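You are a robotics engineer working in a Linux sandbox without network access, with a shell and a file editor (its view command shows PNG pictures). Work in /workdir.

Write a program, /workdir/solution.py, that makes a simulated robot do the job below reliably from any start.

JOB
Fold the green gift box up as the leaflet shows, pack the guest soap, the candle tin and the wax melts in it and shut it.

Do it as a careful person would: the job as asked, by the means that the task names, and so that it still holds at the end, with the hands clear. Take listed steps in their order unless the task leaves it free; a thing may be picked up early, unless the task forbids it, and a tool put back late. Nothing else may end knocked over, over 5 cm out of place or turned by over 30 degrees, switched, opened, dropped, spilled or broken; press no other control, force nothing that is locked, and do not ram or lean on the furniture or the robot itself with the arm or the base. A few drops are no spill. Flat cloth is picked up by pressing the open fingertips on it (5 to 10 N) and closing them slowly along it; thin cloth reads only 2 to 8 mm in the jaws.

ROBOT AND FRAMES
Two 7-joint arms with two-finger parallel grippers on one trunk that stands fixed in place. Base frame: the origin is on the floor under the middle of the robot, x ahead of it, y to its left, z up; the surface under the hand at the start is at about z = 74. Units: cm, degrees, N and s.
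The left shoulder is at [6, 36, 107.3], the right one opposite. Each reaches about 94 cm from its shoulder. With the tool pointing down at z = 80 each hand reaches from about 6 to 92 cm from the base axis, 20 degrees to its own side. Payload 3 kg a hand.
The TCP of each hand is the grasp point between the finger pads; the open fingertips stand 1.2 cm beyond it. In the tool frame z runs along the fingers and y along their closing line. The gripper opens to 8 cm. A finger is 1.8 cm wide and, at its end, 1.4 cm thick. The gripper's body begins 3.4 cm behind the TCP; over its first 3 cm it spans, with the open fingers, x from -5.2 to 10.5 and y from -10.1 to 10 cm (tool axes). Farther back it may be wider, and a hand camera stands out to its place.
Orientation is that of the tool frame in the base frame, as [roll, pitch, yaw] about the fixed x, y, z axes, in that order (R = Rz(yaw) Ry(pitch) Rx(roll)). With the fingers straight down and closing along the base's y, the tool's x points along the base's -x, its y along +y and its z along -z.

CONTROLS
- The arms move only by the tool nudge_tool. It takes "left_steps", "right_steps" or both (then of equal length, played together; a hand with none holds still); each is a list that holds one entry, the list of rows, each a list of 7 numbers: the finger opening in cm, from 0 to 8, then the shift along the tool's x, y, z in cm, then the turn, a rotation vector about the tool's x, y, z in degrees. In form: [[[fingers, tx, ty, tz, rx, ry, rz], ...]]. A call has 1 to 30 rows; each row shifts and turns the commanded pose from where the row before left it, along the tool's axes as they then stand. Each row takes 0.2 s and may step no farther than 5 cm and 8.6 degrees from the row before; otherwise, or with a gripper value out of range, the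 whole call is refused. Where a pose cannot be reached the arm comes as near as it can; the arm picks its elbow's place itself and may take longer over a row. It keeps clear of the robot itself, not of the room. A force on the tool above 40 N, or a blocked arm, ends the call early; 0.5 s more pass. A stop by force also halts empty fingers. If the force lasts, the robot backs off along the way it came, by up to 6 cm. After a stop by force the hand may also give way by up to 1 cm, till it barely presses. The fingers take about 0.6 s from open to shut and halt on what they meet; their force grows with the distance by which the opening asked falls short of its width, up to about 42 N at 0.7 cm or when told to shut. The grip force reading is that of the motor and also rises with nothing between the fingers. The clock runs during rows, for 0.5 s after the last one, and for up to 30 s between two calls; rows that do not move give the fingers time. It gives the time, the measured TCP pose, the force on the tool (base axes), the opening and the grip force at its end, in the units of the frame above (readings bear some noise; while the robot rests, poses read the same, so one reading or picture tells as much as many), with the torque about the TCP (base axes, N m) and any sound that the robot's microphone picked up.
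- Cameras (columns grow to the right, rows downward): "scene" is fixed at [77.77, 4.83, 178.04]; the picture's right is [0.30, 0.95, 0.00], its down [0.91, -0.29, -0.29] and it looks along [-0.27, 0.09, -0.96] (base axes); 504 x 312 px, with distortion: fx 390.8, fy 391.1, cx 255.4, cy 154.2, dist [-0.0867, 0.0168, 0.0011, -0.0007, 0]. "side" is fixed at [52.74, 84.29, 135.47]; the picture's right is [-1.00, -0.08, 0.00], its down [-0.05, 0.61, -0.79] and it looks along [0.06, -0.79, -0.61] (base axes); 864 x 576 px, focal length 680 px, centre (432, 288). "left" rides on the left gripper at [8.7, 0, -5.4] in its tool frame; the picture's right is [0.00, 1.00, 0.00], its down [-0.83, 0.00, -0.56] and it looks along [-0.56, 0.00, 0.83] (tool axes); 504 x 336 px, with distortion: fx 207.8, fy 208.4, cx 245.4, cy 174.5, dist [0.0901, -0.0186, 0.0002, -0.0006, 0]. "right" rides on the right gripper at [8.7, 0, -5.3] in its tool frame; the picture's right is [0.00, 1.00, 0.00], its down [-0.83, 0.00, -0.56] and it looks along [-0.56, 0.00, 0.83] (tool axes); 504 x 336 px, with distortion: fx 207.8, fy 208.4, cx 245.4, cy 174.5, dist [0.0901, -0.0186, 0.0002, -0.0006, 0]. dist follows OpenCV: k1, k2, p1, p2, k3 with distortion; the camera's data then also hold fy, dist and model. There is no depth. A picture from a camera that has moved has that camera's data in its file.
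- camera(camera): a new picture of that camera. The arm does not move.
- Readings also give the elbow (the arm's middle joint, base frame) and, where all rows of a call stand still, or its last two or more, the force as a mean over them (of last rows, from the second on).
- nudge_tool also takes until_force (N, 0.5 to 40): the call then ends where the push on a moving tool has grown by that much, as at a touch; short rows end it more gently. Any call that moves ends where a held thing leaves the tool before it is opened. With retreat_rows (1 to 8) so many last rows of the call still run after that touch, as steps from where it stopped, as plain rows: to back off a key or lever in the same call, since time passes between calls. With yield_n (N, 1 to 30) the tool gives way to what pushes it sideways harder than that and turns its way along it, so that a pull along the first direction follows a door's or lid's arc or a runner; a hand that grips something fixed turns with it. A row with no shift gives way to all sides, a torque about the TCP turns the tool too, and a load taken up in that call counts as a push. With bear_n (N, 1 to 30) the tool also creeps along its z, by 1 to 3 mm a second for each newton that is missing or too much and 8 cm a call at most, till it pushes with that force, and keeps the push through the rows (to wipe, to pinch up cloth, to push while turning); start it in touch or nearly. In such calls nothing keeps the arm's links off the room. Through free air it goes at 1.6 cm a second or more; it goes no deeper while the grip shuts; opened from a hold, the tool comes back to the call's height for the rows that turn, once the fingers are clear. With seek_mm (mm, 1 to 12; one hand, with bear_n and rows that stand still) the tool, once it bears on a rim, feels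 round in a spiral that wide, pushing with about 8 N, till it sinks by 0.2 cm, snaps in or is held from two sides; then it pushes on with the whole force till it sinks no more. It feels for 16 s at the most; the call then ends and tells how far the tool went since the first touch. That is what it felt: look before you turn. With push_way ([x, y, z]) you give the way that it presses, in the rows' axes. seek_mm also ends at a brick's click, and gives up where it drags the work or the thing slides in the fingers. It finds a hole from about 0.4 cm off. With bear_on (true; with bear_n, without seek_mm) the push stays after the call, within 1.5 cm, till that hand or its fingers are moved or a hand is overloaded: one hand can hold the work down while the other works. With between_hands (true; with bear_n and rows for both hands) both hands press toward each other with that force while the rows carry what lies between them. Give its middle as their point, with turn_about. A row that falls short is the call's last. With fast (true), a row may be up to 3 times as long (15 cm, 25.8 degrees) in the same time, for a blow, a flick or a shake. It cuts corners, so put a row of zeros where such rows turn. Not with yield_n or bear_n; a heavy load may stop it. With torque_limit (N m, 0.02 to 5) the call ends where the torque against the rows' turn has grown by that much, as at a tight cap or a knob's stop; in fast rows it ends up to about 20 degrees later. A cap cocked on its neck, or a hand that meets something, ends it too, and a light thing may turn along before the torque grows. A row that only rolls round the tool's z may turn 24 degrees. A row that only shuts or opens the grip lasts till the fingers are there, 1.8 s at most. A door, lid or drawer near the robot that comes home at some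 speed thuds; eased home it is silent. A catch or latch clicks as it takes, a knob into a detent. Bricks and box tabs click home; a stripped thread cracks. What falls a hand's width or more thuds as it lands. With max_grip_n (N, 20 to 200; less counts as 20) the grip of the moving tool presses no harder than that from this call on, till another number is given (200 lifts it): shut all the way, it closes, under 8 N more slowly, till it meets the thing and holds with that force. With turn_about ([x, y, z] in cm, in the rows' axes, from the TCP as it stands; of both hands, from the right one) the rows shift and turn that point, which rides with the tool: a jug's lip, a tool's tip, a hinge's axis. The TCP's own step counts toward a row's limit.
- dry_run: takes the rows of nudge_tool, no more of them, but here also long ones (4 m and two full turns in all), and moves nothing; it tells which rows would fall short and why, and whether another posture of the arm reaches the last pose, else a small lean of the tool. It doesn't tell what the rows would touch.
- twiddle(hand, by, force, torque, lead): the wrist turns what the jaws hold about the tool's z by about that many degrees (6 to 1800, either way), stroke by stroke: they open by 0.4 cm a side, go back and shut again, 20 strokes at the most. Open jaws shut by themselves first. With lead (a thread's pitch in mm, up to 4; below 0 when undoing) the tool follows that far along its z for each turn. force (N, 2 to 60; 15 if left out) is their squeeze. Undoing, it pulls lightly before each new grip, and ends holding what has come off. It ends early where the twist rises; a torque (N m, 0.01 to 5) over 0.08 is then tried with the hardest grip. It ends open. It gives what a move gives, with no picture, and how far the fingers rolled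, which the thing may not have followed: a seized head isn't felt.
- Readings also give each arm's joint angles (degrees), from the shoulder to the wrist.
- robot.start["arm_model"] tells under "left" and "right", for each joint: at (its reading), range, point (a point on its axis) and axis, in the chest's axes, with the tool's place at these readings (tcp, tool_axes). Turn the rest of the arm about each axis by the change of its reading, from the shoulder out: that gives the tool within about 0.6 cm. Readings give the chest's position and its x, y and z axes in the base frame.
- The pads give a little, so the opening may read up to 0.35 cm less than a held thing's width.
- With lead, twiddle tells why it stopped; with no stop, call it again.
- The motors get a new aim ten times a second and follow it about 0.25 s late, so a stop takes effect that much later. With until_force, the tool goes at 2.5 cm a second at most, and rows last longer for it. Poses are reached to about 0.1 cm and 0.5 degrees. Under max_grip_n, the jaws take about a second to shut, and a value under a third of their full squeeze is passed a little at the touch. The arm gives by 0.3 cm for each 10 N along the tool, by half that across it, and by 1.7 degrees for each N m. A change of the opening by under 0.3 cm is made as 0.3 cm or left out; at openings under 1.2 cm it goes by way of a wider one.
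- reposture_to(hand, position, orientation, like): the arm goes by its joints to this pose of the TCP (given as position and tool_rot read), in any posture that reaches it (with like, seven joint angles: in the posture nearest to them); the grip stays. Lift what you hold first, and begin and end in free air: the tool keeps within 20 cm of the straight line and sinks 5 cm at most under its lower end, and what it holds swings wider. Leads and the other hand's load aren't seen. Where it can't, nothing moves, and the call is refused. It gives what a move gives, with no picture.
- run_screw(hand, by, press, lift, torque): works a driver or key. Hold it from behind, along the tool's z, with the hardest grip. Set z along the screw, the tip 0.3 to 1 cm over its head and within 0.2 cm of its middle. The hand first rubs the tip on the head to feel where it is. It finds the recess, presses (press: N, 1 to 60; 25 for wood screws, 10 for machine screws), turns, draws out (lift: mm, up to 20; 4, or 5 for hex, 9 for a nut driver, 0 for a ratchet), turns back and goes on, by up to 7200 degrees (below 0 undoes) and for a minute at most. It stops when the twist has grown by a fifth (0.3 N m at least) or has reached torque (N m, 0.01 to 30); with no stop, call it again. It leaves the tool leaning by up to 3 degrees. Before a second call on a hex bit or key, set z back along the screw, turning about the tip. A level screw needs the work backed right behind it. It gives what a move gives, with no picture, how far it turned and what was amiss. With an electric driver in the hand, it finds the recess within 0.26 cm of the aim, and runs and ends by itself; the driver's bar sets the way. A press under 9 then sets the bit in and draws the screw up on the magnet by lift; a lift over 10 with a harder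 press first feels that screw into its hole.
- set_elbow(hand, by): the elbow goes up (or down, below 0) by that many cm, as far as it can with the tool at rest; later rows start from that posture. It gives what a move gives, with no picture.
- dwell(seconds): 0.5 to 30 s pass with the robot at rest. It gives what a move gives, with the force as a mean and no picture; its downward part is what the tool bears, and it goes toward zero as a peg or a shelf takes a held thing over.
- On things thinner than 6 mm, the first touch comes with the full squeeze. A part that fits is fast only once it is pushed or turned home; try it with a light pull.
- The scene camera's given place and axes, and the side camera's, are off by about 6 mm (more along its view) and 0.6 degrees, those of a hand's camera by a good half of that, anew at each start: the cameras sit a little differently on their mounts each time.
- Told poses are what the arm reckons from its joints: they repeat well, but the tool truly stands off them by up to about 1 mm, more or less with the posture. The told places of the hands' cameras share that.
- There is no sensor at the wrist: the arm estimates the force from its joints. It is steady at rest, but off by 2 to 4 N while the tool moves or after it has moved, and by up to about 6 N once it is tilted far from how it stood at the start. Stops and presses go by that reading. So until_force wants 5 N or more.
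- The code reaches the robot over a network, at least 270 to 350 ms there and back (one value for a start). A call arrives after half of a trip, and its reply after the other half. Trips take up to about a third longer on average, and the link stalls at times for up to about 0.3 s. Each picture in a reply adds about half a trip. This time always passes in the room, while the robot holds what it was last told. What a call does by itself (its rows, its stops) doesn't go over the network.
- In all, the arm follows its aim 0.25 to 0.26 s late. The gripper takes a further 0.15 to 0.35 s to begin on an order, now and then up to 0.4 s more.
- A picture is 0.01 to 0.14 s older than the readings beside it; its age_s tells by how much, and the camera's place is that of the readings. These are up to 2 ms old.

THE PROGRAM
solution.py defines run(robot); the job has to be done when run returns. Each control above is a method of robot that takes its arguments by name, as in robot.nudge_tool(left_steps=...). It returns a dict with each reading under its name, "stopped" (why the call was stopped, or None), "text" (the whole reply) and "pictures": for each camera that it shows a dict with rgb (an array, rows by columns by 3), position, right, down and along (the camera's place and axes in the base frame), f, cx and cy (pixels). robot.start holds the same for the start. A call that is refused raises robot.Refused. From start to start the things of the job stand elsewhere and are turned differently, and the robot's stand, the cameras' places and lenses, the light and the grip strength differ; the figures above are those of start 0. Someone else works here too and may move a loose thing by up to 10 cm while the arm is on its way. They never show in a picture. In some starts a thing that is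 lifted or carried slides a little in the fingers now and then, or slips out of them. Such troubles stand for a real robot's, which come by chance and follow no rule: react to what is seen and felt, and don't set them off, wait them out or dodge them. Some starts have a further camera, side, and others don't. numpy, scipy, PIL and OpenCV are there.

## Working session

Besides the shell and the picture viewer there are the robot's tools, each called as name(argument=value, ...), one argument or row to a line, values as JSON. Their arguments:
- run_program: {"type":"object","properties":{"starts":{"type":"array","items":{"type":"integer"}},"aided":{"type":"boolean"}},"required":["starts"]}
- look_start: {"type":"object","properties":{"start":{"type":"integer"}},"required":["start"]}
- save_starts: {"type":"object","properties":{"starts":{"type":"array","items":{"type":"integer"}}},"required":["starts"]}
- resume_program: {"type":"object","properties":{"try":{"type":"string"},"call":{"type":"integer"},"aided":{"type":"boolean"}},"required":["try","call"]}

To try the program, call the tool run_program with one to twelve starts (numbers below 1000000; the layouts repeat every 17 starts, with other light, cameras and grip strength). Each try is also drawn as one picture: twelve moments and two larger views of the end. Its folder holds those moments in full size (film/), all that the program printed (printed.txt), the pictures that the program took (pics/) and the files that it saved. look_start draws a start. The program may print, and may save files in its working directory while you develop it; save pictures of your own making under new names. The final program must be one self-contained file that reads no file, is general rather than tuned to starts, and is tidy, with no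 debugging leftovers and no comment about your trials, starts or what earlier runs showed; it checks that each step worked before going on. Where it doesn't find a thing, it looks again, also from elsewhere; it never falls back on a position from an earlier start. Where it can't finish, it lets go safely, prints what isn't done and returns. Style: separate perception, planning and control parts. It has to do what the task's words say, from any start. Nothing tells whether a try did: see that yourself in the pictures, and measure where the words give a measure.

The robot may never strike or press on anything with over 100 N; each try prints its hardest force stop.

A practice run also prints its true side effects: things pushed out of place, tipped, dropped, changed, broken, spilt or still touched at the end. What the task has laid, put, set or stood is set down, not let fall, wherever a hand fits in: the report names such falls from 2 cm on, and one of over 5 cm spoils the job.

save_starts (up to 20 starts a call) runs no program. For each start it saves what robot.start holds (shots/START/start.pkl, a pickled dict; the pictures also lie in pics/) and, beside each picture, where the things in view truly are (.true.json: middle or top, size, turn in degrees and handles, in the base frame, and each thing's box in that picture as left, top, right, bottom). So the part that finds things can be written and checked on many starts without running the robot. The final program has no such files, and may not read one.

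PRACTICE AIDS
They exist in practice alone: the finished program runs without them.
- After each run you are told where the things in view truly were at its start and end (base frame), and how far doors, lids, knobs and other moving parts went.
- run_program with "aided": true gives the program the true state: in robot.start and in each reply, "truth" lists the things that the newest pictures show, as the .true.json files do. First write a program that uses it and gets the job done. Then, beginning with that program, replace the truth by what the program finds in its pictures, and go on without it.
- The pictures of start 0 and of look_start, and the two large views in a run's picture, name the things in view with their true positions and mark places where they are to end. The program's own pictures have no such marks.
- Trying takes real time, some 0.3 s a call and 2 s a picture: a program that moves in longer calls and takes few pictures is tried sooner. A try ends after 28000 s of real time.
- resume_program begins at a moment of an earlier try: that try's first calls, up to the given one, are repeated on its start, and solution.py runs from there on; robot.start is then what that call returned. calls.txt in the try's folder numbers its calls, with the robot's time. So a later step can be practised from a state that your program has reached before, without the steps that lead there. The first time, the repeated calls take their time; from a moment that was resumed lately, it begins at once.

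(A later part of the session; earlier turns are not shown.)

run_program(
  starts=[400,401,402,403,404,405,406,407,408,409,410,411],
)

```text
start 400: the program ran to its end; ended at 942 s after 417 calls; force stops 0; side effects: none; picture: runs/127_start400/film.png
truly, at the start (base frame, cm): green gift box middle [66.3, 14.7, 74.1], turned 2.0 degrees; guest soap middle [59.3, -25.4, 75.1], turned 88.0 degrees; green gift box inside top [66.3, 14.9, 74.3], turned 2.0 degrees; candle tin middle [70.5, -18.2, 75.1], turned -165.0 degrees; wax melts middle [66.9, -28.1, 75.0], turned -27.0 degrees; green gift box left back ear middle [55.3, 25.5, 74.1], turned to 0.0 degrees (shut 90.0, open 0.0); green gift box left side middle [55.6, 14.4, 74.1], turned to 0.0 degrees (shut 90.0, open 0.0); green gift box back wall middle [66.0, 25.9, 74.1], turned to -0.0 degrees (shut 90.0, open 0.0); green gift box left lid wing middle [56.0, 36.6, 74.1], turned to 0.0 degrees (shut 90.0, open 0.0); green gift box left front ear middle [56.0, 3.1, 74.1], turned to -0.0 degrees (shut 90.0, open 0.0); green gift box lid middle [65.7, 36.5, 74.1], turned to 0.0 degrees (shut 90.0, open 0.0); green gift box front wall middle [66.6, 3.5, 74.1], turned to -0.0 degrees (shut 90.0, open 0.0); green gift box right back ear middle [76.6, 26.1, 74.1], turned to 0.0 degrees (shut 90.0, open 0.0); green gift box right side middle [77.0, 15.0, 74.1], turned to 0.0 degrees (shut 90.0, open 0.0); green gift box wall top middle [66.7, 0.7, 74.1], turned to -0.0 degrees (shut 90.0, open 0.0); green gift box right lid wing middle [75.3, 37.1, 74.1], turned to 0.0 degrees (shut 90.0, open 0.0)
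truly, at the end (base frame, cm): green gift box middle [61.1, 2.6, 74.1], turned -2.0 degrees; guest soap middle [63.4, 5.9, 75.4], turned 88.0 degrees; green gift box inside top [61.1, 2.8, 74.3], turned -2.0 degrees; candle tin middle [57.6, 5.3, 75.4], turned 133.0 degrees; wax melts middle [60.9, -1.1, 75.3], turned -92.0 degrees; green gift box wall top middle [60.8, -5.7, 79.2], turned to 88.8 degrees (shut 90.0, open 0.0); green gift box right front ear middle [66.0, -5.9, 76.7], turned to 89.6 degrees (shut 90.0, open 0.0); green gift box lid flap middle [60.8, -4.9, 77.0], turned to 87.0 degrees (shut 90.0, open 0.0); green gift box front wall middle [60.8, -6.1, 76.7], turned to 89.4 degrees (shut 90.0, open 0.0); green gift box inner wall middle [60.8, -5.4, 76.7], turned to 90.4 degrees (shut 90.0, open 0.0); green gift box lid middle [61.1, 3.3, 79.1], turned to 92.7 degrees (shut 90.0, open 0.0); green gift box left front ear middle [55.5, -5.5, 76.7], turned to 89.6 degrees (shut 90.0, open 0.0); green gift box right lid wing middle [68.8, 2.7, 77.2], turned to 90.2 degrees (shut 90.0, open 0.0); green gift box right side middle [69.2, 2.3, 76.7], turned to 89.3 degrees (shut 90.0, open 0.0); green gift box left lid wing middle [53.3, 3.3, 77.2], turned to 88.6 degrees (shut 90.0, open 0.0); green gift box left side middle [52.9, 2.9, 76.7], turned to 89.3 degrees (shut 90.0, open 0.0)
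truly, parts that move: green gift box left back ear turns from 90 (shut) to 0 (open) degrees: 0 at the start, -8 to 167.3 on the way, 89.4 at the end; green gift box left side turns from 90 (shut) to 0 (open) degrees: 0 at the start, 0 to 140.6 on the way, 89.3 at the end; green gift box back wall turns from 90 (shut) to 0 (open) degrees: -0 at the start, -0.7 to 90.5 on the way, 87.5 at the end; green gift box left lid wing turns from 90 (shut) to 0 (open) degrees: 0 at the start, 0 to 161.1 on the way, 88.6 at the end; green gift box left front ear turns from 90 (shut) to 0 (open) degrees: -0 at the start, -7.9 to 167.3 on the way, 89.6 at the end; green gift box lid turns from 90 (shut) to 0 (open) degrees: 0 at the start, -1.4 to 92.7 on the way, 92.7 at the end; green gift box front wall turns from 90 (shut) to 0 (open) degrees: -0 at the start, -0 to 90.7 on the way, 89.4 at the end; green gift box right back ear turns from 90 (shut) to 0 (open) degrees: 0 at the start, -16.6 to 170.2 on the way, 89.5 at the end
The box is folded, packed and shut.

start 401: the program ran to its end; ended at 967 s after 426 calls; force stops 0; side effects: none; picture: runs/127_start401/film.png
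truly, at the start (base frame, cm): green gift box middle [68.9, 3.2, 74.1], turned 11.0 degrees; guest soap middle [51.8, -21.4, 75.1], turned -78.0 degrees; green gift box inside top [68.9, 3.4, 74.3], turned 11.0 degrees; candle tin middle [48.3, -0.5, 75.1], turned -100.0 degrees; wax melts middle [65.7, -23.7, 75.0], turned 92.0 degrees; green gift box back wall middle [66.8, 14.2, 74.1], turned to -0.0 degrees (shut 90.0, open 0.0); green gift box lid middle [64.8, 24.6, 74.1], turned to 0.0 degrees (shut 90.0, open 0.0); green gift box right back ear middle [77.3, 16.1, 74.1], turned to 0.0 degrees (shut 90.0, open 0.0); green gift box left back ear middle [56.4, 12.1, 74.1], turned to 0.0 degrees (shut 90.0, open 0.0); green gift box right lid wing middle [74.2, 26.8, 74.1], turned to 0.0 degrees (shut 90.0, open 0.0); green gift box left lid wing middle [55.3, 23.1, 74.1], turned to 0.0 degrees (shut 90.0, open 0.0); gift box leaflet middle [93.0, 19.1, 87.3], turned -86.0 degrees; green gift box right side middle [79.4, 5.2, 74.1], turned to -0.0 degrees (shut 90.0, open 0.0); green gift box lid flap middle [62.9, 34.6, 74.1], turned to 0.0 degrees (shut 90.0, open 0.0); green gift box left side middle [58.5, 1.2, 74.1], turned to -0.0 degrees (shut 90.0, open 0.0); green gift box front wall middle [71.1, -7.8, 74.1], turned to -0.0 degrees (shut 90.0, open 0.0)
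truly, at the end (base frame, cm): green gift box middle [58.5, 5.5, 74.1], turned 2.0 degrees; guest soap middle [60.8, 8.9, 75.4], turned -88.0 degrees; green gift box inside top [58.5, 5.7, 74.3], turned 2.0 degrees; candle tin middle [54.6, 8.0, 75.4], turned 173.0 degrees; wax melts middle [58.8, 1.8, 75.3], turned 92.0 degrees; green gift box wall top middle [58.8, -2.8, 79.2], turned to 88.9 degrees (shut 90.0, open 0.0); green gift box right front ear middle [64.0, -2.6, 76.7], turned to 89.6 degrees (shut 90.0, open 0.0); green gift box lid flap middle [58.8, -2.0, 77.0], turned to 86.9 degrees (shut 90.0, open 0.0); green gift box front wall middle [58.8, -3.2, 76.7], turned to 89.4 degrees (shut 90.0, open 0.0); green gift box inner wall middle [58.8, -2.5, 76.7], turned to 90.2 degrees (shut 90.0, open 0.0); green gift box lid middle [58.5, 6.2, 79.1], turned to 92.8 degrees (shut 90.0, open 0.0); green gift box left front ear middle [53.5, -3.0, 76.7], turned to 89.6 degrees (shut 90.0, open 0.0); green gift box right lid wing middle [66.1, 6.2, 77.2], turned to 90.8 degrees (shut 90.0, open 0.0); green gift box right side middle [66.7, 5.8, 76.7], turned to 89.3 degrees (shut 90.0, open 0.0); green gift box left lid wing middle [50.8, 5.6, 77.2], turned to 90.4 degrees (shut 90.0, open 0.0); green gift box left side middle [50.3, 5.2, 76.7], turned to 89.3 degrees (shut 90.0, open 0.0)
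truly, parts that move: green gift box back wall turns from 90 (shut) to 0 (open) degrees: -0 at the start, -0.4 to 90.5 on the way, 87.5 at the end; green gift box lid turns from 90 (shut) to 0 (open) degrees: 0 at the start, -1.5 to 92.8 on the way, 92.8 at the end; green gift box right back ear turns from 90 (shut) to 0 (open) degrees: 0 at the start, -15.8 to 167.7 on the way, 89.4 at the end; green gift box left back ear turns from 90 (shut) to 0 (open) degrees: 0 at the start, -5.6 to 167.6 on the way, 89.5 at the end; green gift box right lid wing turns from 90 (shut) to 0 (open) degrees: 0 at the start, 0 to 164 on the way, 90.8 at the end; green gift box left lid wing turns from 90 (shut) to 0 (open) degrees: 0 at the start, 0 to 164.7 on the way, 90.4 at the end; green gift box right side turns from 90 (shut) to 0 (open) degrees: -0 at the start, -0 to 144.4 on the way, 89.3 at the end; green gift box lid flap turns from 90 (shut) to 0 (open) degrees: 0 at the start, -6.1 to 119.2 on the way, 86.9 at the end
The box is folded, packed and shut.

start 402: the program ran to its end; ended at 948 s after 425 calls; force stops 0; side effects: none; picture: runs/127_start402/film.png
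truly, at the start (base frame, cm): green gift box middle [58.8, 12.3, 74.1], turned -12.0 degrees; guest soap middle [70.3, -26.5, 75.1], turned -64.0 degrees; green gift box inside top [58.8, 12.5, 74.3], turned -12.0 degrees; candle tin middle [83.9, -8.1, 75.1], turned 136.0 degrees; wax melts middle [74.0, -11.0, 75.0], turned 165.0 degrees; green gift box left back ear middle [50.6, 25.4, 74.1], turned to 0.0 degrees (shut 90.0, open 0.0); green gift box back wall middle [61.1, 23.3, 74.1], turned to -0.0 degrees (shut 90.0, open 0.0); green gift box left lid wing middle [53.9, 36.0, 74.1], turned to 0.0 degrees (shut 90.0, open 0.0); green gift box lid middle [63.3, 33.7, 74.1], turned to 0.0 degrees (shut 90.0, open 0.0); green gift box left side middle [48.3, 14.5, 74.1], turned to 0.0 degrees (shut 90.0, open 0.0); green gift box right back ear middle [71.5, 21.0, 74.1], turned to 0.0 degrees (shut 90.0, open 0.0); green gift box right lid wing middle [72.8, 32.0, 74.1], turned to 0.0 degrees (shut 90.0, open 0.0); green gift box lid flap middle [65.3, 43.7, 74.1], turned to 0.0 degrees (shut 90.0, open 0.0); green gift box right side middle [69.2, 10.1, 74.1], turned to 0.0 degrees (shut 90.0, open 0.0); green gift box inner wall middle [55.3, -4.1, 74.1], turned to 0.0 degrees (shut 90.0, open 0.0); green gift box left front ear middle [46.0, 3.5, 74.1], turned to -0.0 degrees (shut 90.0, open 0.0)
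truly, at the end (base frame, cm): green gift box middle [56.9, 5.7, 74.1], turned -1.0 degrees; guest soap middle [59.2, 9.0, 75.4], turned -91.0 degrees; green gift box inside top [56.9, 5.9, 74.3], turned -1.0 degrees; candle tin middle [53.5, 8.6, 75.4], turned -136.0 degrees; wax melts middle [56.9, 2.0, 75.3], turned 89.0 degrees; green gift box wall top middle [56.7, -2.6, 79.2], turned to 87.9 degrees (shut 90.0, open 0.0); green gift box right front ear middle [62.0, -2.7, 76.7], turned to 89.6 degrees (shut 90.0, open 0.0); green gift box lid flap middle [56.7, -1.8, 77.0], turned to 86.8 degrees (shut 90.0, open 0.0); green gift box front wall middle [56.7, -3.0, 76.7], turned to 89.4 degrees (shut 90.0, open 0.0); green gift box inner wall middle [56.7, -2.2, 76.7], turned to 91.2 degrees (shut 90.0, open 0.0); green gift box lid middle [56.9, 6.4, 79.1], turned to 92.9 degrees (shut 90.0, open 0.0); green gift box left front ear middle [51.5, -2.5, 76.7], turned to 89.6 degrees (shut 90.0, open 0.0); green gift box right lid wing middle [64.7, 5.9, 77.2], turned to 88.9 degrees (shut 90.0, open 0.0); green gift box right side middle [65.1, 5.5, 76.7], turned to 89.3 degrees (shut 90.0, open 0.0); green gift box left lid wing middle [49.2, 6.3, 77.2], turned to 88.8 degrees (shut 90.0, open 0.0); green gift box left side middle [48.7, 5.9, 76.7], turned to 89.3 degrees (shut 90.0, open 0.0)
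truly, parts that move: green gift box left back ear turns from 90 (shut) to 0 (open) degrees: 0 at the start, -7.7 to 172 on the way, 89.5 at the end; green gift box back wall turns from 90 (shut) to 0 (open) degrees: -0 at the start, -0.4 to 90.5 on the way, 87.5 at the end; green gift box left lid wing turns from 90 (shut) to 0 (open) degrees: 0 at the start, 0 to 161.9 on the way, 88.8 at the end; green gift box lid turns from 90 (shut) to 0 (open) degrees: 0 at the start, -1.4 to 92.9 on the way, 92.9 at the end; green gift box left side turns from 90 (shut) to 0 (open) degrees: 0 at the start, 0 to 140.5 on the way, 89.3 at the end; green gift box right back ear turns from 90 (shut) to 0 (open) degrees: 0 at the start, -16.5 to 166.4 on the way, 89.4 at the end; green gift box right lid wing turns from 90 (shut) to 0 (open) degrees: 0 at the start, 0 to 162.3 on the way, 88.9 at the end; green gift box lid flap turns from 90 (shut) to 0 (open) degrees: 0 at the start, -5.7 to 118.8 on the way, 86.8 at the end
The box is folded, packed and shut.

start 403: the program ran to its end; ended at 995 s after 455 calls; force stops 0; side effects: none; picture: runs/127_start403/film.png
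truly, at the start (base frame, cm): green gift box middle [58.4, 11.4, 74.1], turned 7.0 degrees; guest soap middle [60.3, -15.7, 75.1], turned 165.0 degrees; green gift box inside top [58.4, 11.6, 74.3], turned 7.0 degrees; candle tin middle [43.3, -11.2, 75.1], turned 161.0 degrees; wax melts middle [35.9, -9.2, 75.0], turned 106.0 degrees; green gift box back wall middle [57.0, 22.5, 74.1], turned to -0.0 degrees (shut 90.0, open 0.0); green gift box right back ear middle [67.6, 23.7, 74.1], turned to 0.0 degrees (shut 90.0, open 0.0); green gift box right side middle [69.0, 12.7, 74.1], turned to -0.0 degrees (shut 90.0, open 0.0); green gift box left back ear middle [46.5, 21.2, 74.1], turned to 0.0 degrees (shut 90.0, open 0.0); green gift box lid middle [55.8, 33.1, 74.1], turned to 0.0 degrees (shut 90.0, open 0.0); green gift box left side middle [47.8, 10.1, 74.1], turned to -0.0 degrees (shut 90.0, open 0.0); green gift box right lid wing middle [65.3, 34.6, 74.1], turned to 0.0 degrees (shut 90.0, open 0.0); gift box leaflet middle [84.1, 7.4, 87.3], turned -77.0 degrees; green gift box front wall middle [59.7, 0.3, 74.1], turned to -0.0 degrees (shut 90.0, open 0.0); green gift box left lid wing middle [46.1, 32.2, 74.1], turned to 0.0 degrees (shut 90.0, open 0.0); green gift box right front ear middle [70.3, 1.5, 74.1], turned to -0.0 degrees (shut 90.0, open 0.0)
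truly, at the end (base frame, cm): green gift box middle [48.1, 3.7, 74.1], turned -2.0 degrees; guest soap middle [50.7, 6.8, 75.4], turned 88.0 degrees; green gift box inside top [48.1, 3.9, 74.3], turned -2.0 degrees; candle tin middle [44.8, 6.3, 75.4], turned -111.0 degrees; wax melts middle [48.0, -0.1, 75.3], turned 88.0 degrees; green gift box wall top middle [47.8, -4.7, 79.2], turned to 88.8 degrees (shut 90.0, open 0.0); green gift box right front ear middle [53.1, -4.8, 76.7], turned to 89.6 degrees (shut 90.0, open 0.0); green gift box lid flap middle [47.8, -3.8, 76.9], turned to 86.7 degrees (shut 90.0, open 0.0); green gift box front wall middle [47.8, -5.0, 76.7], turned to 89.4 degrees (shut 90.0, open 0.0); green gift box inner wall middle [47.8, -4.3, 76.7], turned to 90.4 degrees (shut 90.0, open 0.0); green gift box lid middle [48.1, 4.4, 79.1], turned to 93.0 degrees (shut 90.0, open 0.0); green gift box left front ear middle [42.6, -4.5, 76.7], turned to 89.6 degrees (shut 90.0, open 0.0); green gift box right lid wing middle [55.8, 3.8, 77.1], turned to 89.2 degrees (shut 90.0, open 0.0); green gift box right side middle [56.3, 3.4, 76.7], turned to 89.3 degrees (shut 90.0, open 0.0); green gift box left lid wing middle [40.4, 4.3, 77.1], turned to 89.0 degrees (shut 90.0, open 0.0); green gift box left side middle [39.9, 4.0, 76.7], turned to 89.3 degrees (shut 90.0, open 0.0)
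truly, parts that move: green gift box back wall turns from 90 (shut) to 0 (open) degrees: -0 at the start, -0.1 to 90.5 on the way, 87.5 at the end; green gift box right back ear turns from 90 (shut) to 0 (open) degrees: 0 at the start, -16.2 to 167.3 on the way, 89.5 at the end; green gift box right side turns from 90 (shut) to 0 (open) degrees: -0 at the start, -0 to 144.7 on the way, 89.3 at the end; green gift box left back ear turns from 90 (shut) to 0 (open) degrees: 0 at the start, -6.1 to 170.5 on the way, 89.4 at the end; green gift box lid turns from 90 (shut) to 0 (open) degrees: 0 at the start, -1.3 to 93 on the way, 93 at the end; green gift box left side turns from 90 (shut) to 0 (open) degrees: -0 at the start, -0 to 139.5 on the way, 89.3 at the end; green gift box right lid wing turns from 90 (shut) to 0 (open) degrees: 0 at the start, 0 to 162.4 on the way, 89.2 at the end; green gift box front wall turns from 90 (shut) to 0 (open) degrees: -0 at the start, -0.1 to 90.7 on the way, 89.4 at the end
The box is folded, packed and shut.

start 404: the program ran to its end; ended at 930 s after 424 calls; force stops 0; side effects: none; picture: runs/127_start404/film.png
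truly, at the start (base frame, cm): green gift box middle [46.4, 10.0, 74.1], turned -7.0 degrees; guest soap middle [43.7, -23.3, 75.1], turned 124.0 degrees; green gift box inside top [46.5, 10.1, 74.3], turned -7.0 degrees; candle tin middle [57.9, -13.5, 75.1], turned 131.0 degrees; wax melts middle [70.6, -15.6, 75.0], turned 172.0 degrees; green gift box right back ear middle [58.4, 19.7, 74.1], turned to 0.0 degrees (shut 90.0, open 0.0); green gift box right side middle [57.0, 8.7, 74.1], turned to -0.0 degrees (shut 90.0, open 0.0); gift box leaflet middle [81.8, 24.1, 87.3], turned -106.0 degrees; green gift box back wall middle [47.8, 21.1, 74.1], turned to -0.0 degrees (shut 90.0, open 0.0); green gift box right lid wing middle [58.7, 30.8, 74.1], turned to 0.0 degrees (shut 90.0, open 0.0); green gift box lid middle [49.1, 31.6, 74.1], turned to 0.0 degrees (shut 90.0, open 0.0); green gift box right front ear middle [55.6, -2.5, 74.1], turned to -0.0 degrees (shut 90.0, open 0.0); green gift box left back ear middle [37.3, 22.3, 74.1], turned to 0.0 degrees (shut 90.0, open 0.0); green gift box front wall middle [45.1, -1.1, 74.1], turned to -0.0 degrees (shut 90.0, open 0.0); green gift box left side middle [35.9, 11.3, 74.1], turned to -0.0 degrees (shut 90.0, open 0.0); green gift box left lid wing middle [39.6, 33.1, 74.1], turned to 0.0 degrees (shut 90.0, open 0.0)
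truly, at the end (base frame, cm): green gift box middle [46.5, 3.3, 74.1], turned 4.0 degrees; guest soap middle [48.7, 6.8, 75.4], turned 93.0 degrees; green gift box inside top [46.5, 3.5, 74.3], turned 4.0 degrees; candle tin middle [42.7, 5.7, 75.4], turned 45.0 degrees; wax melts middle [46.9, -0.3, 75.3], turned 93.0 degrees; green gift box wall top middle [47.0, -5.0, 79.2], turned to 89.5 degrees (shut 90.0, open 0.0); green gift box right front ear middle [52.2, -4.7, 76.7], turned to 89.6 degrees (shut 90.0, open 0.0); green gift box lid flap middle [46.9, -4.2, 77.1], turned to 87.1 degrees (shut 90.0, open 0.0); green gift box front wall middle [47.0, -5.3, 76.7], turned to 89.4 degrees (shut 90.0, open 0.0); green gift box inner wall middle [47.0, -4.6, 76.7], turned to 89.7 degrees (shut 90.0, open 0.0); green gift box lid middle [46.4, 4.0, 79.1], turned to 92.5 degrees (shut 90.0, open 0.0); green gift box left front ear middle [41.7, -5.3, 76.7], turned to 89.6 degrees (shut 90.0, open 0.0); green gift box right lid wing middle [54.2, 4.2, 77.2], turned to 89.2 degrees (shut 90.0, open 0.0); green gift box right side middle [54.6, 3.8, 76.7], turned to 89.2 degrees (shut 90.0, open 0.0); green gift box left lid wing middle [38.7, 3.2, 77.2], turned to 88.6 degrees (shut 90.0, open 0.0); green gift box left side middle [38.3, 2.8, 76.7], turned to 89.2 degrees (shut 90.0, open 0.0)
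truly, parts that move: green gift box right back ear turns from 90 (shut) to 0 (open) degrees: 0 at the start, -18.7 to 170.1 on the way, 89.5 at the end; green gift box right side turns from 90 (shut) to 0 (open) degrees: -0 at the start, -0 to 145.8 on the way, 89.2 at the end; green gift box back wall turns from 90 (shut) to 0 (open) degrees: -0 at the start, -0.3 to 90.5 on the way, 87.5 at the end; green gift box right lid wing turns from 90 (shut) to 0 (open) degrees: 0 at the start, 0 to 162.4 on the way, 89.2 at the end; green gift box lid turns from 90 (shut) to 0 (open) degrees: 0 at the start, -0.1 to 92.5 on the way, 92.5 at the end; green gift box right front ear turns from 90 (shut) to 0 (open) degrees: -0 at the start, -18.6 to 169.6 on the way, 89.6 at the end; green gift box left back ear turns from 90 (shut) to 0 (open) degrees: 0 at the start, -4.8 to 171 on the way, 89.4 at the end; green gift box front wall turns from 90 (shut) to 0 (open) degrees: -0 at the start, -0.1 to 90.6 on the way, 89.4 at the end
The box is folded, packed and shut.

start 405: the program ran to its end; ended at 878 s after 407 calls; force stops 0; side effects: none; picture: runs/127_start405/film.png
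truly, at the start (base frame, cm): green gift box middle [57.9, -1.8, 74.1], turned 8.0 degrees; guest soap middle [73.3, -24.1, 75.1], turned -170.0 degrees; green gift box inside top [57.9, -1.6, 74.3], turned 8.0 degrees; candle tin middle [46.3, -23.3, 75.1], turned -152.0 degrees; wax melts middle [58.0, -31.9, 75.0], turned 76.0 degrees; gift box leaflet middle [83.3, 11.5, 87.3], turned -90.0 degrees; green gift box right back ear middle [67.0, 10.7, 74.1], turned to 0.0 degrees (shut 90.0, open 0.0); green gift box back wall middle [56.4, 9.3, 74.1], turned to -0.0 degrees (shut 90.0, open 0.0); green gift box right lid wing middle [64.5, 21.5, 74.1], turned to 0.0 degrees (shut 90.0, open 0.0); green gift box right side middle [68.5, -0.3, 74.1], turned to -0.0 degrees (shut 90.0, open 0.0); green gift box lid middle [55.0, 19.8, 74.1], turned to 0.0 degrees (shut 90.0, open 0.0); green gift box inner wall middle [60.2, -18.4, 74.1], turned to 0.0 degrees (shut 90.0, open 0.0); green gift box wall top middle [59.8, -15.7, 74.1], turned to -0.0 degrees (shut 90.0, open 0.0); green gift box left back ear middle [45.9, 7.8, 74.1], turned to 0.0 degrees (shut 90.0, open 0.0); green gift box front wall middle [59.4, -12.9, 74.1], turned to -0.0 degrees (shut 90.0, open 0.0); green gift box left lid wing middle [45.4, 18.9, 74.1], turned to 0.0 degrees (shut 90.0, open 0.0)
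truly, at the end (base frame, cm): green gift box middle [53.1, 5.0, 74.1], turned 3.0 degrees; guest soap middle [55.3, 8.2, 75.4], turned -87.0 degrees; green gift box inside top [53.1, 5.2, 74.3], turned 3.0 degrees; candle tin middle [49.4, 7.4, 75.4], turned 121.0 degrees; wax melts middle [53.4, 1.4, 75.3], turned 93.0 degrees; green gift box wall top middle [53.5, -3.3, 79.2], turned to 89.6 degrees (shut 90.0, open 0.0); green gift box right front ear middle [58.8, -3.1, 76.7], turned to 89.6 degrees (shut 90.0, open 0.0); green gift box lid flap middle [53.5, -2.5, 76.9], turned to 86.5 degrees (shut 90.0, open 0.0); green gift box front wall middle [53.6, -3.7, 76.7], turned to 89.4 degrees (shut 90.0, open 0.0); green gift box inner wall middle [53.5, -2.9, 76.7], turned to 89.5 degrees (shut 90.0, open 0.0); green gift box lid middle [53.1, 5.7, 79.0], turned to 93.2 degrees (shut 90.0, open 0.0); green gift box left front ear middle [48.3, -3.6, 76.7], turned to 89.6 degrees (shut 90.0, open 0.0); green gift box right lid wing middle [60.8, 5.8, 77.1], turned to 89.1 degrees (shut 90.0, open 0.0); green gift box right side middle [61.3, 5.4, 76.7], turned to 89.4 degrees (shut 90.0, open 0.0); green gift box left lid wing middle [45.4, 5.1, 77.1], turned to 89.6 degrees (shut 90.0, open 0.0); green gift box left side middle [45.0, 4.6, 76.7], turned to 89.4 degrees (shut 90.0, open 0.0)
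truly, parts that move: green gift box right back ear turns from 90 (shut) to 0 (open) degrees: 0 at the start, -16.1 to 168 on the way, 89.5 at the end; green gift box back wall turns from 90 (shut) to 0 (open) degrees: -0 at the start, -0.7 to 90.5 on the way, 87.5 at the end; green gift box right lid wing turns from 90 (shut) to 0 (open) degrees: 0 at the start, 0 to 162.2 on the way, 89.1 at the end; green gift box right side turns from 90 (shut) to 0 (open) degrees: -0 at the start, -0 to 144.7 on the way, 89.4 at the end; green gift box lid turns from 90 (shut) to 0 (open) degrees: 0 at the start, -1.5 to 93.2 on the way, 93.2 at the end; green gift box inner wall turns from 90 (shut) to 0 (open) degrees: 0 at the start, 0 to 106.4 on the way, 89.5 at the end; green gift box wall top turns from 90 (shut) to 0 (open) degrees: -0 at the start, -0 to 96.8 on the way, 89.6 at the end; green gift box left back ear turns from 90 (shut) to 0 (open) degrees: 0 at the start, -6.6 to 167.5 on the way, 89.4 at the end
The box is folded, packed and shut.

start 406: the program ran to its end; ended at 1009 s after 463 calls; force stops 0; side effects: none; picture: runs/127_start406/film.png
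truly, at the start (base frame, cm): green gift box middle [72.4, 14.4, 74.1], turned -7.0 degrees; guest soap middle [53.7, -16.2, 75.1], turned -103.0 degrees; green gift box inside top [72.4, 14.6, 74.3], turned -7.0 degrees; candle tin middle [54.6, -32.6, 75.1], turned 14.0 degrees; wax melts middle [79.8, -17.2, 75.0], turned -90.0 degrees; green gift box left side middle [61.8, 15.7, 74.1], turned to -0.0 degrees (shut 90.0, open 0.0); green gift box left back ear middle [63.1, 26.7, 74.1], turned to 0.0 degrees (shut 90.0, open 0.0); green gift box left front ear middle [60.5, 4.5, 74.1], turned to -0.0 degrees (shut 90.0, open 0.0); green gift box back wall middle [73.7, 25.5, 74.1], turned to -0.0 degrees (shut 90.0, open 0.0); green gift box left lid wing middle [65.4, 37.6, 74.1], turned to 0.0 degrees (shut 90.0, open 0.0); green gift box front wall middle [71.0, 3.3, 74.1], turned to -0.0 degrees (shut 90.0, open 0.0); green gift box wall top middle [70.7, 0.5, 74.1], turned to -0.0 degrees (shut 90.0, open 0.0); green gift box inner wall middle [70.4, -2.3, 74.1], turned to 0.0 degrees (shut 90.0, open 0.0); green gift box lid middle [75.0, 36.1, 74.1], turned to 0.0 degrees (shut 90.0, open 0.0); green gift box right side middle [83.0, 13.1, 74.1], turned to -0.0 degrees (shut 90.0, open 0.0); green gift box right back ear middle [84.3, 24.2, 74.1], turned to 0.0 degrees (shut 90.0, open 0.0)
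truly, at the end (base frame, cm): green gift box middle [62.7, 1.5, 74.1], turned -2.0 degrees; guest soap middle [65.3, 4.6, 75.4], turned -92.0 degrees; green gift box inside top [62.7, 1.7, 74.3], turned -2.0 degrees; candle tin middle [59.4, 4.2, 75.4], turned 101.0 degrees; green gift box wall top middle [62.4, -6.8, 79.2], turned to 89.0 degrees (shut 90.0, open 0.0); green gift box right front ear middle [67.7, -7.0, 76.7], turned to 89.6 degrees (shut 90.0, open 0.0); green gift box lid flap middle [62.5, -6.0, 77.0], turned to 86.7 degrees (shut 90.0, open 0.0); green gift box front wall middle [62.4, -7.1, 76.7], turned to 89.4 degrees (shut 90.0, open 0.0); green gift box inner wall middle [62.4, -6.4, 76.7], turned to 90.1 degrees (shut 90.0, open 0.0); green gift box lid middle [62.8, 2.3, 79.1], turned to 93.0 degrees (shut 90.0, open 0.0); green gift box left front ear middle [57.2, -6.6, 76.7], turned to 89.6 degrees (shut 90.0, open 0.0); green gift box right lid wing middle [70.5, 1.7, 77.1], turned to 88.7 degrees (shut 90.0, open 0.0); green gift box right side middle [70.9, 1.3, 76.7], turned to 89.3 degrees (shut 90.0, open 0.0); green gift box left lid wing middle [55.0, 2.2, 77.1], turned to 88.6 degrees (shut 90.0, open 0.0); green gift box left side middle [54.6, 1.8, 76.7], turned to 89.3 degrees (shut 90.0, open 0.0); green gift box right back ear middle [68.4, 9.7, 76.7], turned to 89.5 degrees (shut 90.0, open 0.0)
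truly, parts that move: green gift box left side turns from 90 (shut) to 0 (open) degrees: -0 at the start, -0 to 138.4 on the way, 89.3 at the end; green gift box left back ear turns from 90 (shut) to 0 (open) degrees: 0 at the start, -4.6 to 167.6 on the way, 89.4 at the end; green gift box left front ear turns from 90 (shut) to 0 (open) degrees: -0 at the start, -4.5 to 166.7 on the way, 89.6 at the end; green gift box back wall turns from 90 (shut) to 0 (open) degrees: -0 at the start, -0.1 to 90.5 on the way, 87.5 at the end; green gift box left lid wing turns from 90 (shut) to 0 (open) degrees: 0 at the start, 0 to 161.7 on the way, 88.6 at the end; green gift box front wall turns from 90 (shut) to 0 (open) degrees: -0 at the start, -0.1 to 90.7 on the way, 89.4 at the end; green gift box wall top turns from 90 (shut) to 0 (open) degrees: -0 at the start, -0 to 97.3 on the way, 89 at the end; green gift box inner wall turns from 90 (shut) to 0 (open) degrees: 0 at the start, 0 to 106.5 on the way, 90.1 at the end
Setback: the guest soap is not squarely in the jaws
The box is folded, packed and shut.

start 407: the program ran to its end; ended at 1114 s after 530 calls; force stops 0; side effects: none; picture: runs/127_start407/film.png
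truly, at the start (base frame, cm): green gift box middle [64.9, 9.3, 74.1], turned -25.0 degrees; guest soap middle [62.9, -27.1, 75.1], turned -127.0 degrees; green gift box inside top [65.0, 9.5, 74.3], turned -25.0 degrees; candle tin middle [89.0, -27.6, 75.1], turned -88.0 degrees; wax melts middle [61.6, -40.0, 75.0], turned 161.0 degrees; green gift box left front ear middle [50.5, 3.5, 74.1], turned to -0.0 degrees (shut 90.0, open 0.0); green gift box left side middle [55.2, 13.8, 74.1], turned to 0.0 degrees (shut 90.0, open 0.0); green gift box wall top middle [59.0, -3.4, 74.1], turned to -0.0 degrees (shut 90.0, open 0.0); green gift box front wall middle [60.2, -0.9, 74.1], turned to -0.0 degrees (shut 90.0, open 0.0); green gift box inner wall middle [57.9, -6.0, 74.1], turned to 0.0 degrees (shut 90.0, open 0.0); green gift box left back ear middle [59.9, 23.9, 74.1], turned to 0.0 degrees (shut 90.0, open 0.0)
truly, at the end (base frame, cm): green gift box middle [62.9, 1.6, 74.1], turned -2.0 degrees; guest soap middle [65.6, 4.5, 75.4], turned -92.0 degrees; green gift box inside top [62.9, 1.8, 74.3], turned -2.0 degrees; candle tin middle [97.2, -26.7, 75.1], turned -89.0 degrees; wax melts middle [61.6, -40.0, 75.0], turned 161.0 degrees; green gift box lid flap middle [63.8, 29.1, 86.3], turned to 60.2 degrees (shut 90.0, open 0.0); green gift box wall top middle [62.6, -6.7, 79.2], turned to 89.2 degrees (shut 90.0, open 0.0); green gift box right lid wing middle [71.2, 21.0, 82.3], turned to 90.8 degrees (shut 90.0, open 0.0); green gift box right front ear middle [67.9, -6.9, 76.7], turned to 89.6 degrees (shut 90.0, open 0.0); green gift box front wall middle [62.6, -7.1, 76.7], turned to 89.4 degrees (shut 90.0, open 0.0); green gift box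 inner wall middle [62.6, -6.4, 76.7], turned to 90.0 degrees (shut 90.0, open 0.0); green gift box lid middle [63.6, 21.9, 80.4], turned to -0.3 degrees (shut 90.0, open 0.0); green gift box right side middle [71.1, 1.3, 76.7], turned to 89.2 degrees (shut 90.0, open 0.0); green gift box left front ear middle [57.4, -6.6, 76.7], turned to 89.6 degrees (shut 90.0, open 0.0); green gift box left lid wing middle [55.9, 21.5, 82.3], turned to 89.8 degrees (shut 90.0, open 0.0); green gift box left side middle [54.7, 1.9, 76.7], turned to 89.2 degrees (shut 90.0, open 0.0)
truly, parts that move: green gift box left front ear turns from 90 (shut) to 0 (open) degrees: -0 at the start, -6.7 to 172 on the way, 89.6 at the end; green gift box left side turns from 90 (shut) to 0 (open) degrees: 0 at the start, 0 to 140 on the way, 89.2 at the end; green gift box wall top turns from 90 (shut) to 0 (open) degrees: -0 at the start, -0.7 to 97.5 on the way, 89.2 at the end; green gift box front wall turns from 90 (shut) to 0 (open) degrees: -0 at the start, -0 to 90.6 on the way, 89.4 at the end; green gift box inner wall turns from 90 (shut) to 0 (open) degrees: 0 at the start, 0 to 106.7 on the way, 90 at the end; green gift box left back ear turns from 90 (shut) to 0 (open) degrees: 0 at the start, -6.8 to 169.8 on the way, 89.9 at the end; green gift box lid turns from 90 (shut) to 0 (open) degrees: 0 at the start, -1.6 to 14.5 on the way, -0.3 at the end; green gift box left lid wing turns from 90 (shut) to 0 (open) degrees: 0 at the start, 0 to 162.6 on the way, 89.8 at the end
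Setback: the candle tin is not squarely in the jaws
Setback: right hand out of reach, approached as far as the arm can: row 7 (row 7: the arm is stretched; short by 1.8 cm and 0.0 degrees)
Setback: right hand out of reach, approached as far as the arm can: row 2 (row 2: the arm is stretched; short by 1.8 cm and 0.0 degrees)
Setback: right hand out of reach, approached as far as the arm can: row 3 (row 3: the arm is stretched; short by 2.7 cm and 0.0 degrees)
Setback: right hand out of reach, approached as far as the arm can: row 3 (row 3: the arm is stretched; short by 2.7 cm and 0.0 degrees)
Setback: right hand out of reach, approached as far as the arm can: row 3 (row 3: the arm is stretched; short by 2.7 cm and 0.0 degrees)
Setback: right hand out of reach, approached as far as the arm can: row 3 (row 3: the arm is stretched; short by 2.7 cm and 0.0 degrees)
Setback: right hand out of reach, approached as far as the arm can: row 3 (row 3: the arm is stretched; short by 2.6 cm and 0.0 degrees)
Setback: right hand out of reach, approached as far as the arm can: row 3 (row 3: the arm is stretched; short by 1.8 cm and 0.0 degrees)
Setback: right hand out of reach, approached as far as the arm can: row 3 (row 3: the arm is stretched; short by 1.8 cm and 0.0 degrees)
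Setback: right hand out of reach, approached as far as the arm can: row 3 (row 3: the arm is stretched; short by 1.8 cm and 0.0 degrees)
Stopped: could not pack the box. Not done: pack the candle tin, pack the wax melts, shut the box.

start 408: the program ran to its end; ended at 1007 s after 464 calls; force stops 1, the hardest at 40 N; side effects: none; picture: runs/127_start408/film.png
truly, at the start (base frame, cm): green gift box middle [54.9, 8.1, 74.1], turned 4.0 degrees; guest soap middle [69.3, -9.3, 75.1], turned -18.0 degrees; green gift box inside top [54.9, 8.3, 74.3], turned 4.0 degrees; candle tin middle [51.2, -20.0, 75.1], turned -138.0 degrees; wax melts middle [61.3, -27.9, 75.0], turned -2.0 degrees; green gift box back wall middle [54.1, 19.2, 74.1], turned to -0.0 degrees (shut 90.0, open 0.0); green gift box right side middle [65.5, 8.9, 74.1], turned to -0.0 degrees (shut 90.0, open 0.0); green gift box right back ear middle [64.7, 20.0, 74.1], turned to 0.0 degrees (shut 90.0, open 0.0); green gift box left side middle [44.2, 7.3, 74.1], turned to -0.0 degrees (shut 90.0, open 0.0); green gift box left back ear middle [43.5, 18.4, 74.1], turned to 0.0 degrees (shut 90.0, open 0.0); green gift box front wall middle [55.7, -3.1, 74.1], turned to -0.0 degrees (shut 90.0, open 0.0); green gift box lid middle [53.3, 29.9, 74.1], turned to 0.0 degrees (shut 90.0, open 0.0); green gift box right front ear middle [66.3, -2.4, 74.1], turned to -0.0 degrees (shut 90.0, open 0.0); green gift box wall top middle [55.9, -5.9, 74.1], turned to -0.0 degrees (shut 90.0, open 0.0); green gift box right lid wing middle [62.9, 30.9, 74.1], turned to 0.0 degrees (shut 90.0, open 0.0); green gift box inner wall middle [56.1, -8.7, 74.1], turned to 0.0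 degrees (shut 90.0, open 0.0)
truly, at the end (base frame, cm): green gift box middle [45.9, 3.6, 74.1], turned -3.0 degrees; guest soap middle [48.5, 6.7, 75.4], turned -93.0 degrees; green gift box inside top [45.9, 3.8, 74.3], turned -3.0 degrees; candle tin middle [42.6, 6.5, 75.4], turned -51.0 degrees; wax melts middle [45.7, -0.3, 75.3], turned -93.0 degrees; green gift box wall top middle [45.4, -4.7, 79.2], turned to 89.3 degrees (shut 90.0, open 0.0); green gift box right front ear middle [50.6, -5.0, 76.7], turned to 89.6 degrees (shut 90.0, open 0.0); green gift box lid flap middle [45.4, -3.9, 77.0], turned to 86.9 degrees (shut 90.0, open 0.0); green gift box front wall middle [45.4, -5.1, 76.7], turned to 89.4 degrees (shut 90.0, open 0.0); green gift box inner wall middle [45.4, -4.4, 76.7], turned to 89.9 degrees (shut 90.0, open 0.0); green gift box lid middle [45.9, 4.3, 79.1], turned to 92.8 degrees (shut 90.0, open 0.0); green gift box left front ear middle [40.1, -4.4, 76.7], turned to 89.6 degrees (shut 90.0, open 0.0); green gift box right lid wing middle [53.6, 3.5, 77.2], turned to 89.3 degrees (shut 90.0, open 0.0); green gift box right side middle [54.0, 3.1, 76.7], turned to 89.3 degrees (shut 90.0, open 0.0); green gift box left lid wing middle [38.2, 4.4, 77.2], turned to 89.7 degrees (shut 90.0, open 0.0); green gift box left side middle [37.7, 4.1, 76.7], turned to 89.3 degrees (shut 90.0, open 0.0)
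truly, parts that move: green gift box back wall turns from 90 (shut) to 0 (open) degrees: -0 at the start, -0.1 to 90.5 on the way, 87.5 at the end; green gift box right side turns from 90 (shut) to 0 (open) degrees: -0 at the start, -0 to 145.1 on the way, 89.3 at the end; green gift box right back ear turns from 90 (shut) to 0 (open) degrees: 0 at the start, -17.1 to 167 on the way, 89.4 at the end; green gift box left side turns from 90 (shut) to 0 (open) degrees: -0 at the start, -0 to 140.5 on the way, 89.3 at the end; green gift box left back ear turns from 90 (shut) to 0 (open) degrees: 0 at the start, -7.7 to 167.6 on the way, 89.4 at the end; green gift box front wall turns from 90 (shut) to 0 (open) degrees: -0 at the start, -0 to 90.6 on the way, 89.4 at the end; green gift box lid turns from 90 (shut) to 0 (open) degrees: 0 at the start, -1.5 to 92.8 on the way, 92.8 at the end; green gift box right front ear turns from 90 (shut) to 0 (open) degrees: -0 at the start, -17 to 168 on the way, 89.6 at the end
Setback: a finger slid off the edge of its panel
Setback: stopped in row 10 (right hand): the force on the tool passed its limit at 40 N (the readings are from after the stop); the commanded pose is now the measured one
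The box is folded, packed and shut.

start 409: the program ran to its end; ended at 883 s after 399 calls; force stops 0; side effects: none; picture: runs/127_start409/film.png
truly, at the start (base frame, cm): green gift box middle [57.3, 4.2, 74.1], turned -13.0 degrees; guest soap middle [42.4, -15.7, 75.1], turned 46.0 degrees; green gift box inside top [57.3, 4.3, 74.3], turned -13.0 degrees; candle tin middle [71.3, -14.5, 75.1], turned -150.0 degrees; wax melts middle [74.8, -27.8, 75.0], turned -30.0 degrees; green gift box back wall middle [59.9, 15.0, 74.1], turned to -0.0 degrees (shut 90.0, open 0.0); green gift box left back ear middle [49.5, 17.4, 74.1], turned to 0.0 degrees (shut 90.0, open 0.0); green gift box left side middle [46.9, 6.6, 74.1], turned to 0.0 degrees (shut 90.0, open 0.0); green gift box lid middle [62.3, 25.4, 74.1], turned to 0.0 degrees (shut 90.0, open 0.0); green gift box left lid wing middle [53.0, 27.9, 74.1], turned to 0.0 degrees (shut 90.0, open 0.0); green gift box right back ear middle [70.2, 12.5, 74.1], turned to 0.0 degrees (shut 90.0, open 0.0); green gift box right side middle [67.7, 1.7, 74.1], turned to 0.0 degrees (shut 90.0, open 0.0); green gift box right lid wing middle [71.8, 23.5, 74.1], turned to 0.0 degrees (shut 90.0, open 0.0); green gift box front wall middle [54.7, -6.7, 74.1], turned to -0.0 degrees (shut 90.0, open 0.0); green gift box left front ear middle [44.3, -4.3, 74.1], turned to -0.0 degrees (shut 90.0, open 0.0); green gift box lid flap middle [64.7, 35.3, 74.1], turned to 0.0 degrees (shut 90.0, open 0.0)
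truly, at the end (base frame, cm): green gift box middle [51.5, 4.5, 74.1], turned 2.0 degrees; guest soap middle [53.6, 7.9, 75.4], turned 92.0 degrees; green gift box inside top [51.5, 4.7, 74.3], turned 2.0 degrees; candle tin middle [47.6, 6.9, 75.4], turned 137.0 degrees; wax melts middle [51.7, 0.8, 75.3], turned -88.0 degrees; green gift box wall top middle [51.7, -3.8, 79.2], turned to 89.5 degrees (shut 90.0, open 0.0); green gift box right front ear middle [57.0, -3.6, 76.7], turned to 89.6 degrees (shut 90.0, open 0.0); green gift box lid flap middle [51.7, -3.0, 76.9], turned to 86.7 degrees (shut 90.0, open 0.0); green gift box front wall middle [51.7, -4.1, 76.7], turned to 89.4 degrees (shut 90.0, open 0.0); green gift box inner wall middle [51.7, -3.4, 76.7], turned to 89.7 degrees (shut 90.0, open 0.0); green gift box lid middle [51.5, 5.2, 79.1], turned to 93.0 degrees (shut 90.0, open 0.0); green gift box left front ear middle [46.5, -4.0, 76.7], turned to 89.6 degrees (shut 90.0, open 0.0); green gift box right lid wing middle [59.2, 5.2, 77.1], turned to 89.7 degrees (shut 90.0, open 0.0); green gift box right side middle [59.7, 4.8, 76.7], turned to 89.3 degrees (shut 90.0, open 0.0); green gift box left lid wing middle [43.7, 4.7, 77.1], turned to 89.4 degrees (shut 90.0, open 0.0); green gift box left side middle [43.3, 4.3, 76.7], turned to 89.3 degrees (shut 90.0, open 0.0)
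truly, parts that move: green gift box back wall turns from 90 (shut) to 0 (open) degrees: -0 at the start, -0.3 to 90.5 on the way, 87.5 at the end; green gift box left back ear turns from 90 (shut) to 0 (open) degrees: 0 at the start, -7.7 to 168.2 on the way, 89.5 at the end; green gift box left side turns from 90 (shut) to 0 (open) degrees: 0 at the start, 0 to 140.7 on the way, 89.3 at the end; green gift box lid turns from 90 (shut) to 0 (open) degrees: 0 at the start, -1.5 to 93 on the way, 93 at the end; green gift box left lid wing turns from 90 (shut) to 0 (open) degrees: 0 at the start, 0 to 163.7 on the way, 89.4 at the end; green gift box right back ear turns from 90 (shut) to 0 (open) degrees: 0 at the start, -16.2 to 169 on the way, 89.5 at the end; green gift box right side turns from 90 (shut) to 0 (open) degrees: 0 at the start, 0 to 144.7 on the way, 89.3 at the end; green gift box right lid wing turns from 90 (shut) to 0 (open) degrees: 0 at the start, 0 to 163.7 on the way, 89.7 at the end
The box is folded, packed and shut.

start 410: the program ran to its end; ended at 965 s after 433 calls; force stops 0; side effects: none; picture: runs/127_start410/film.png
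truly, at the start (base frame, cm): green gift box middle [59.5, 12.6, 74.1], turned 3.0 degrees; guest soap middle [42.4, -18.4, 75.1], turned 120.0 degrees; green gift box inside top [59.4, 12.7, 74.3], turned 3.0 degrees; candle tin middle [62.8, -14.6, 75.1], turned -151.0 degrees; wax melts middle [51.4, -16.1, 75.0], turned -30.0 degrees; green gift box back wall middle [58.9, 23.7, 74.1], turned to -0.0 degrees (shut 90.0, open 0.0); green gift box right back ear middle [69.5, 24.2, 74.1], turned to 0.0 degrees (shut 90.0, open 0.0); gift box leaflet middle [83.5, 23.8, 87.3], turned -78.0 degrees; green gift box right side middle [70.1, 13.1, 74.1], turned to -0.0 degrees (shut 90.0, open 0.0); green gift box lid middle [58.4, 34.4, 74.1], turned to 0.0 degrees (shut 90.0, open 0.0); green gift box right lid wing middle [68.0, 35.2, 74.1], turned to 0.0 degrees (shut 90.0, open 0.0); green gift box left back ear middle [48.3, 23.2, 74.1], turned to 0.0 degrees (shut 90.0, open 0.0); green gift box left side middle [48.8, 12.0, 74.1], turned to -0.0 degrees (shut 90.0, open 0.0); green gift box front wall middle [60.0, 1.4, 74.1], turned to -0.0 degrees (shut 90.0, open 0.0); green gift box right front ear middle [70.6, 1.9, 74.1], turned to -0.0 degrees (shut 90.0, open 0.0); green gift box left lid wing middle [48.7, 34.2, 74.1], turned to 0.0 degrees (shut 90.0, open 0.0)
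truly, at the end (base frame, cm): green gift box middle [48.2, 3.6, 74.1], turned 2.0 degrees; guest soap middle [50.6, 6.9, 75.4], turned 92.0 degrees; green gift box inside top [48.2, 3.8, 74.3], turned 2.0 degrees; candle tin middle [44.5, 6.1, 75.4], turned 121.0 degrees; wax melts middle [48.5, -0.1, 75.3], turned -88.0 degrees; green gift box wall top middle [48.5, -4.8, 79.2], turned to 90.2 degrees (shut 90.0, open 0.0); green gift box right front ear middle [53.7, -4.6, 76.7], turned to 89.6 degrees (shut 90.0, open 0.0); green gift box lid flap middle [48.5, -3.9, 77.0], turned to 86.8 degrees (shut 90.0, open 0.0); green gift box front wall middle [48.5, -5.1, 76.7], turned to 89.4 degrees (shut 90.0, open 0.0); green gift box inner wall middle [48.5, -4.4, 76.7], turned to 89.0 degrees (shut 90.0, open 0.0); green gift box lid middle [48.2, 4.3, 79.1], turned to 92.8 degrees (shut 90.0, open 0.0); green gift box left front ear middle [43.2, -4.9, 76.7], turned to 89.6 degrees (shut 90.0, open 0.0); green gift box right lid wing middle [55.9, 4.3, 77.2], turned to 89.3 degrees (shut 90.0, open 0.0); green gift box right side middle [56.4, 3.9, 76.7], turned to 89.3 degrees (shut 90.0, open 0.0); green gift box left lid wing middle [40.5, 3.7, 77.2], turned to 89.4 degrees (shut 90.0, open 0.0); green gift box left side middle [40.0, 3.3, 76.7], turned to 89.3 degrees (shut 90.0, open 0.0)
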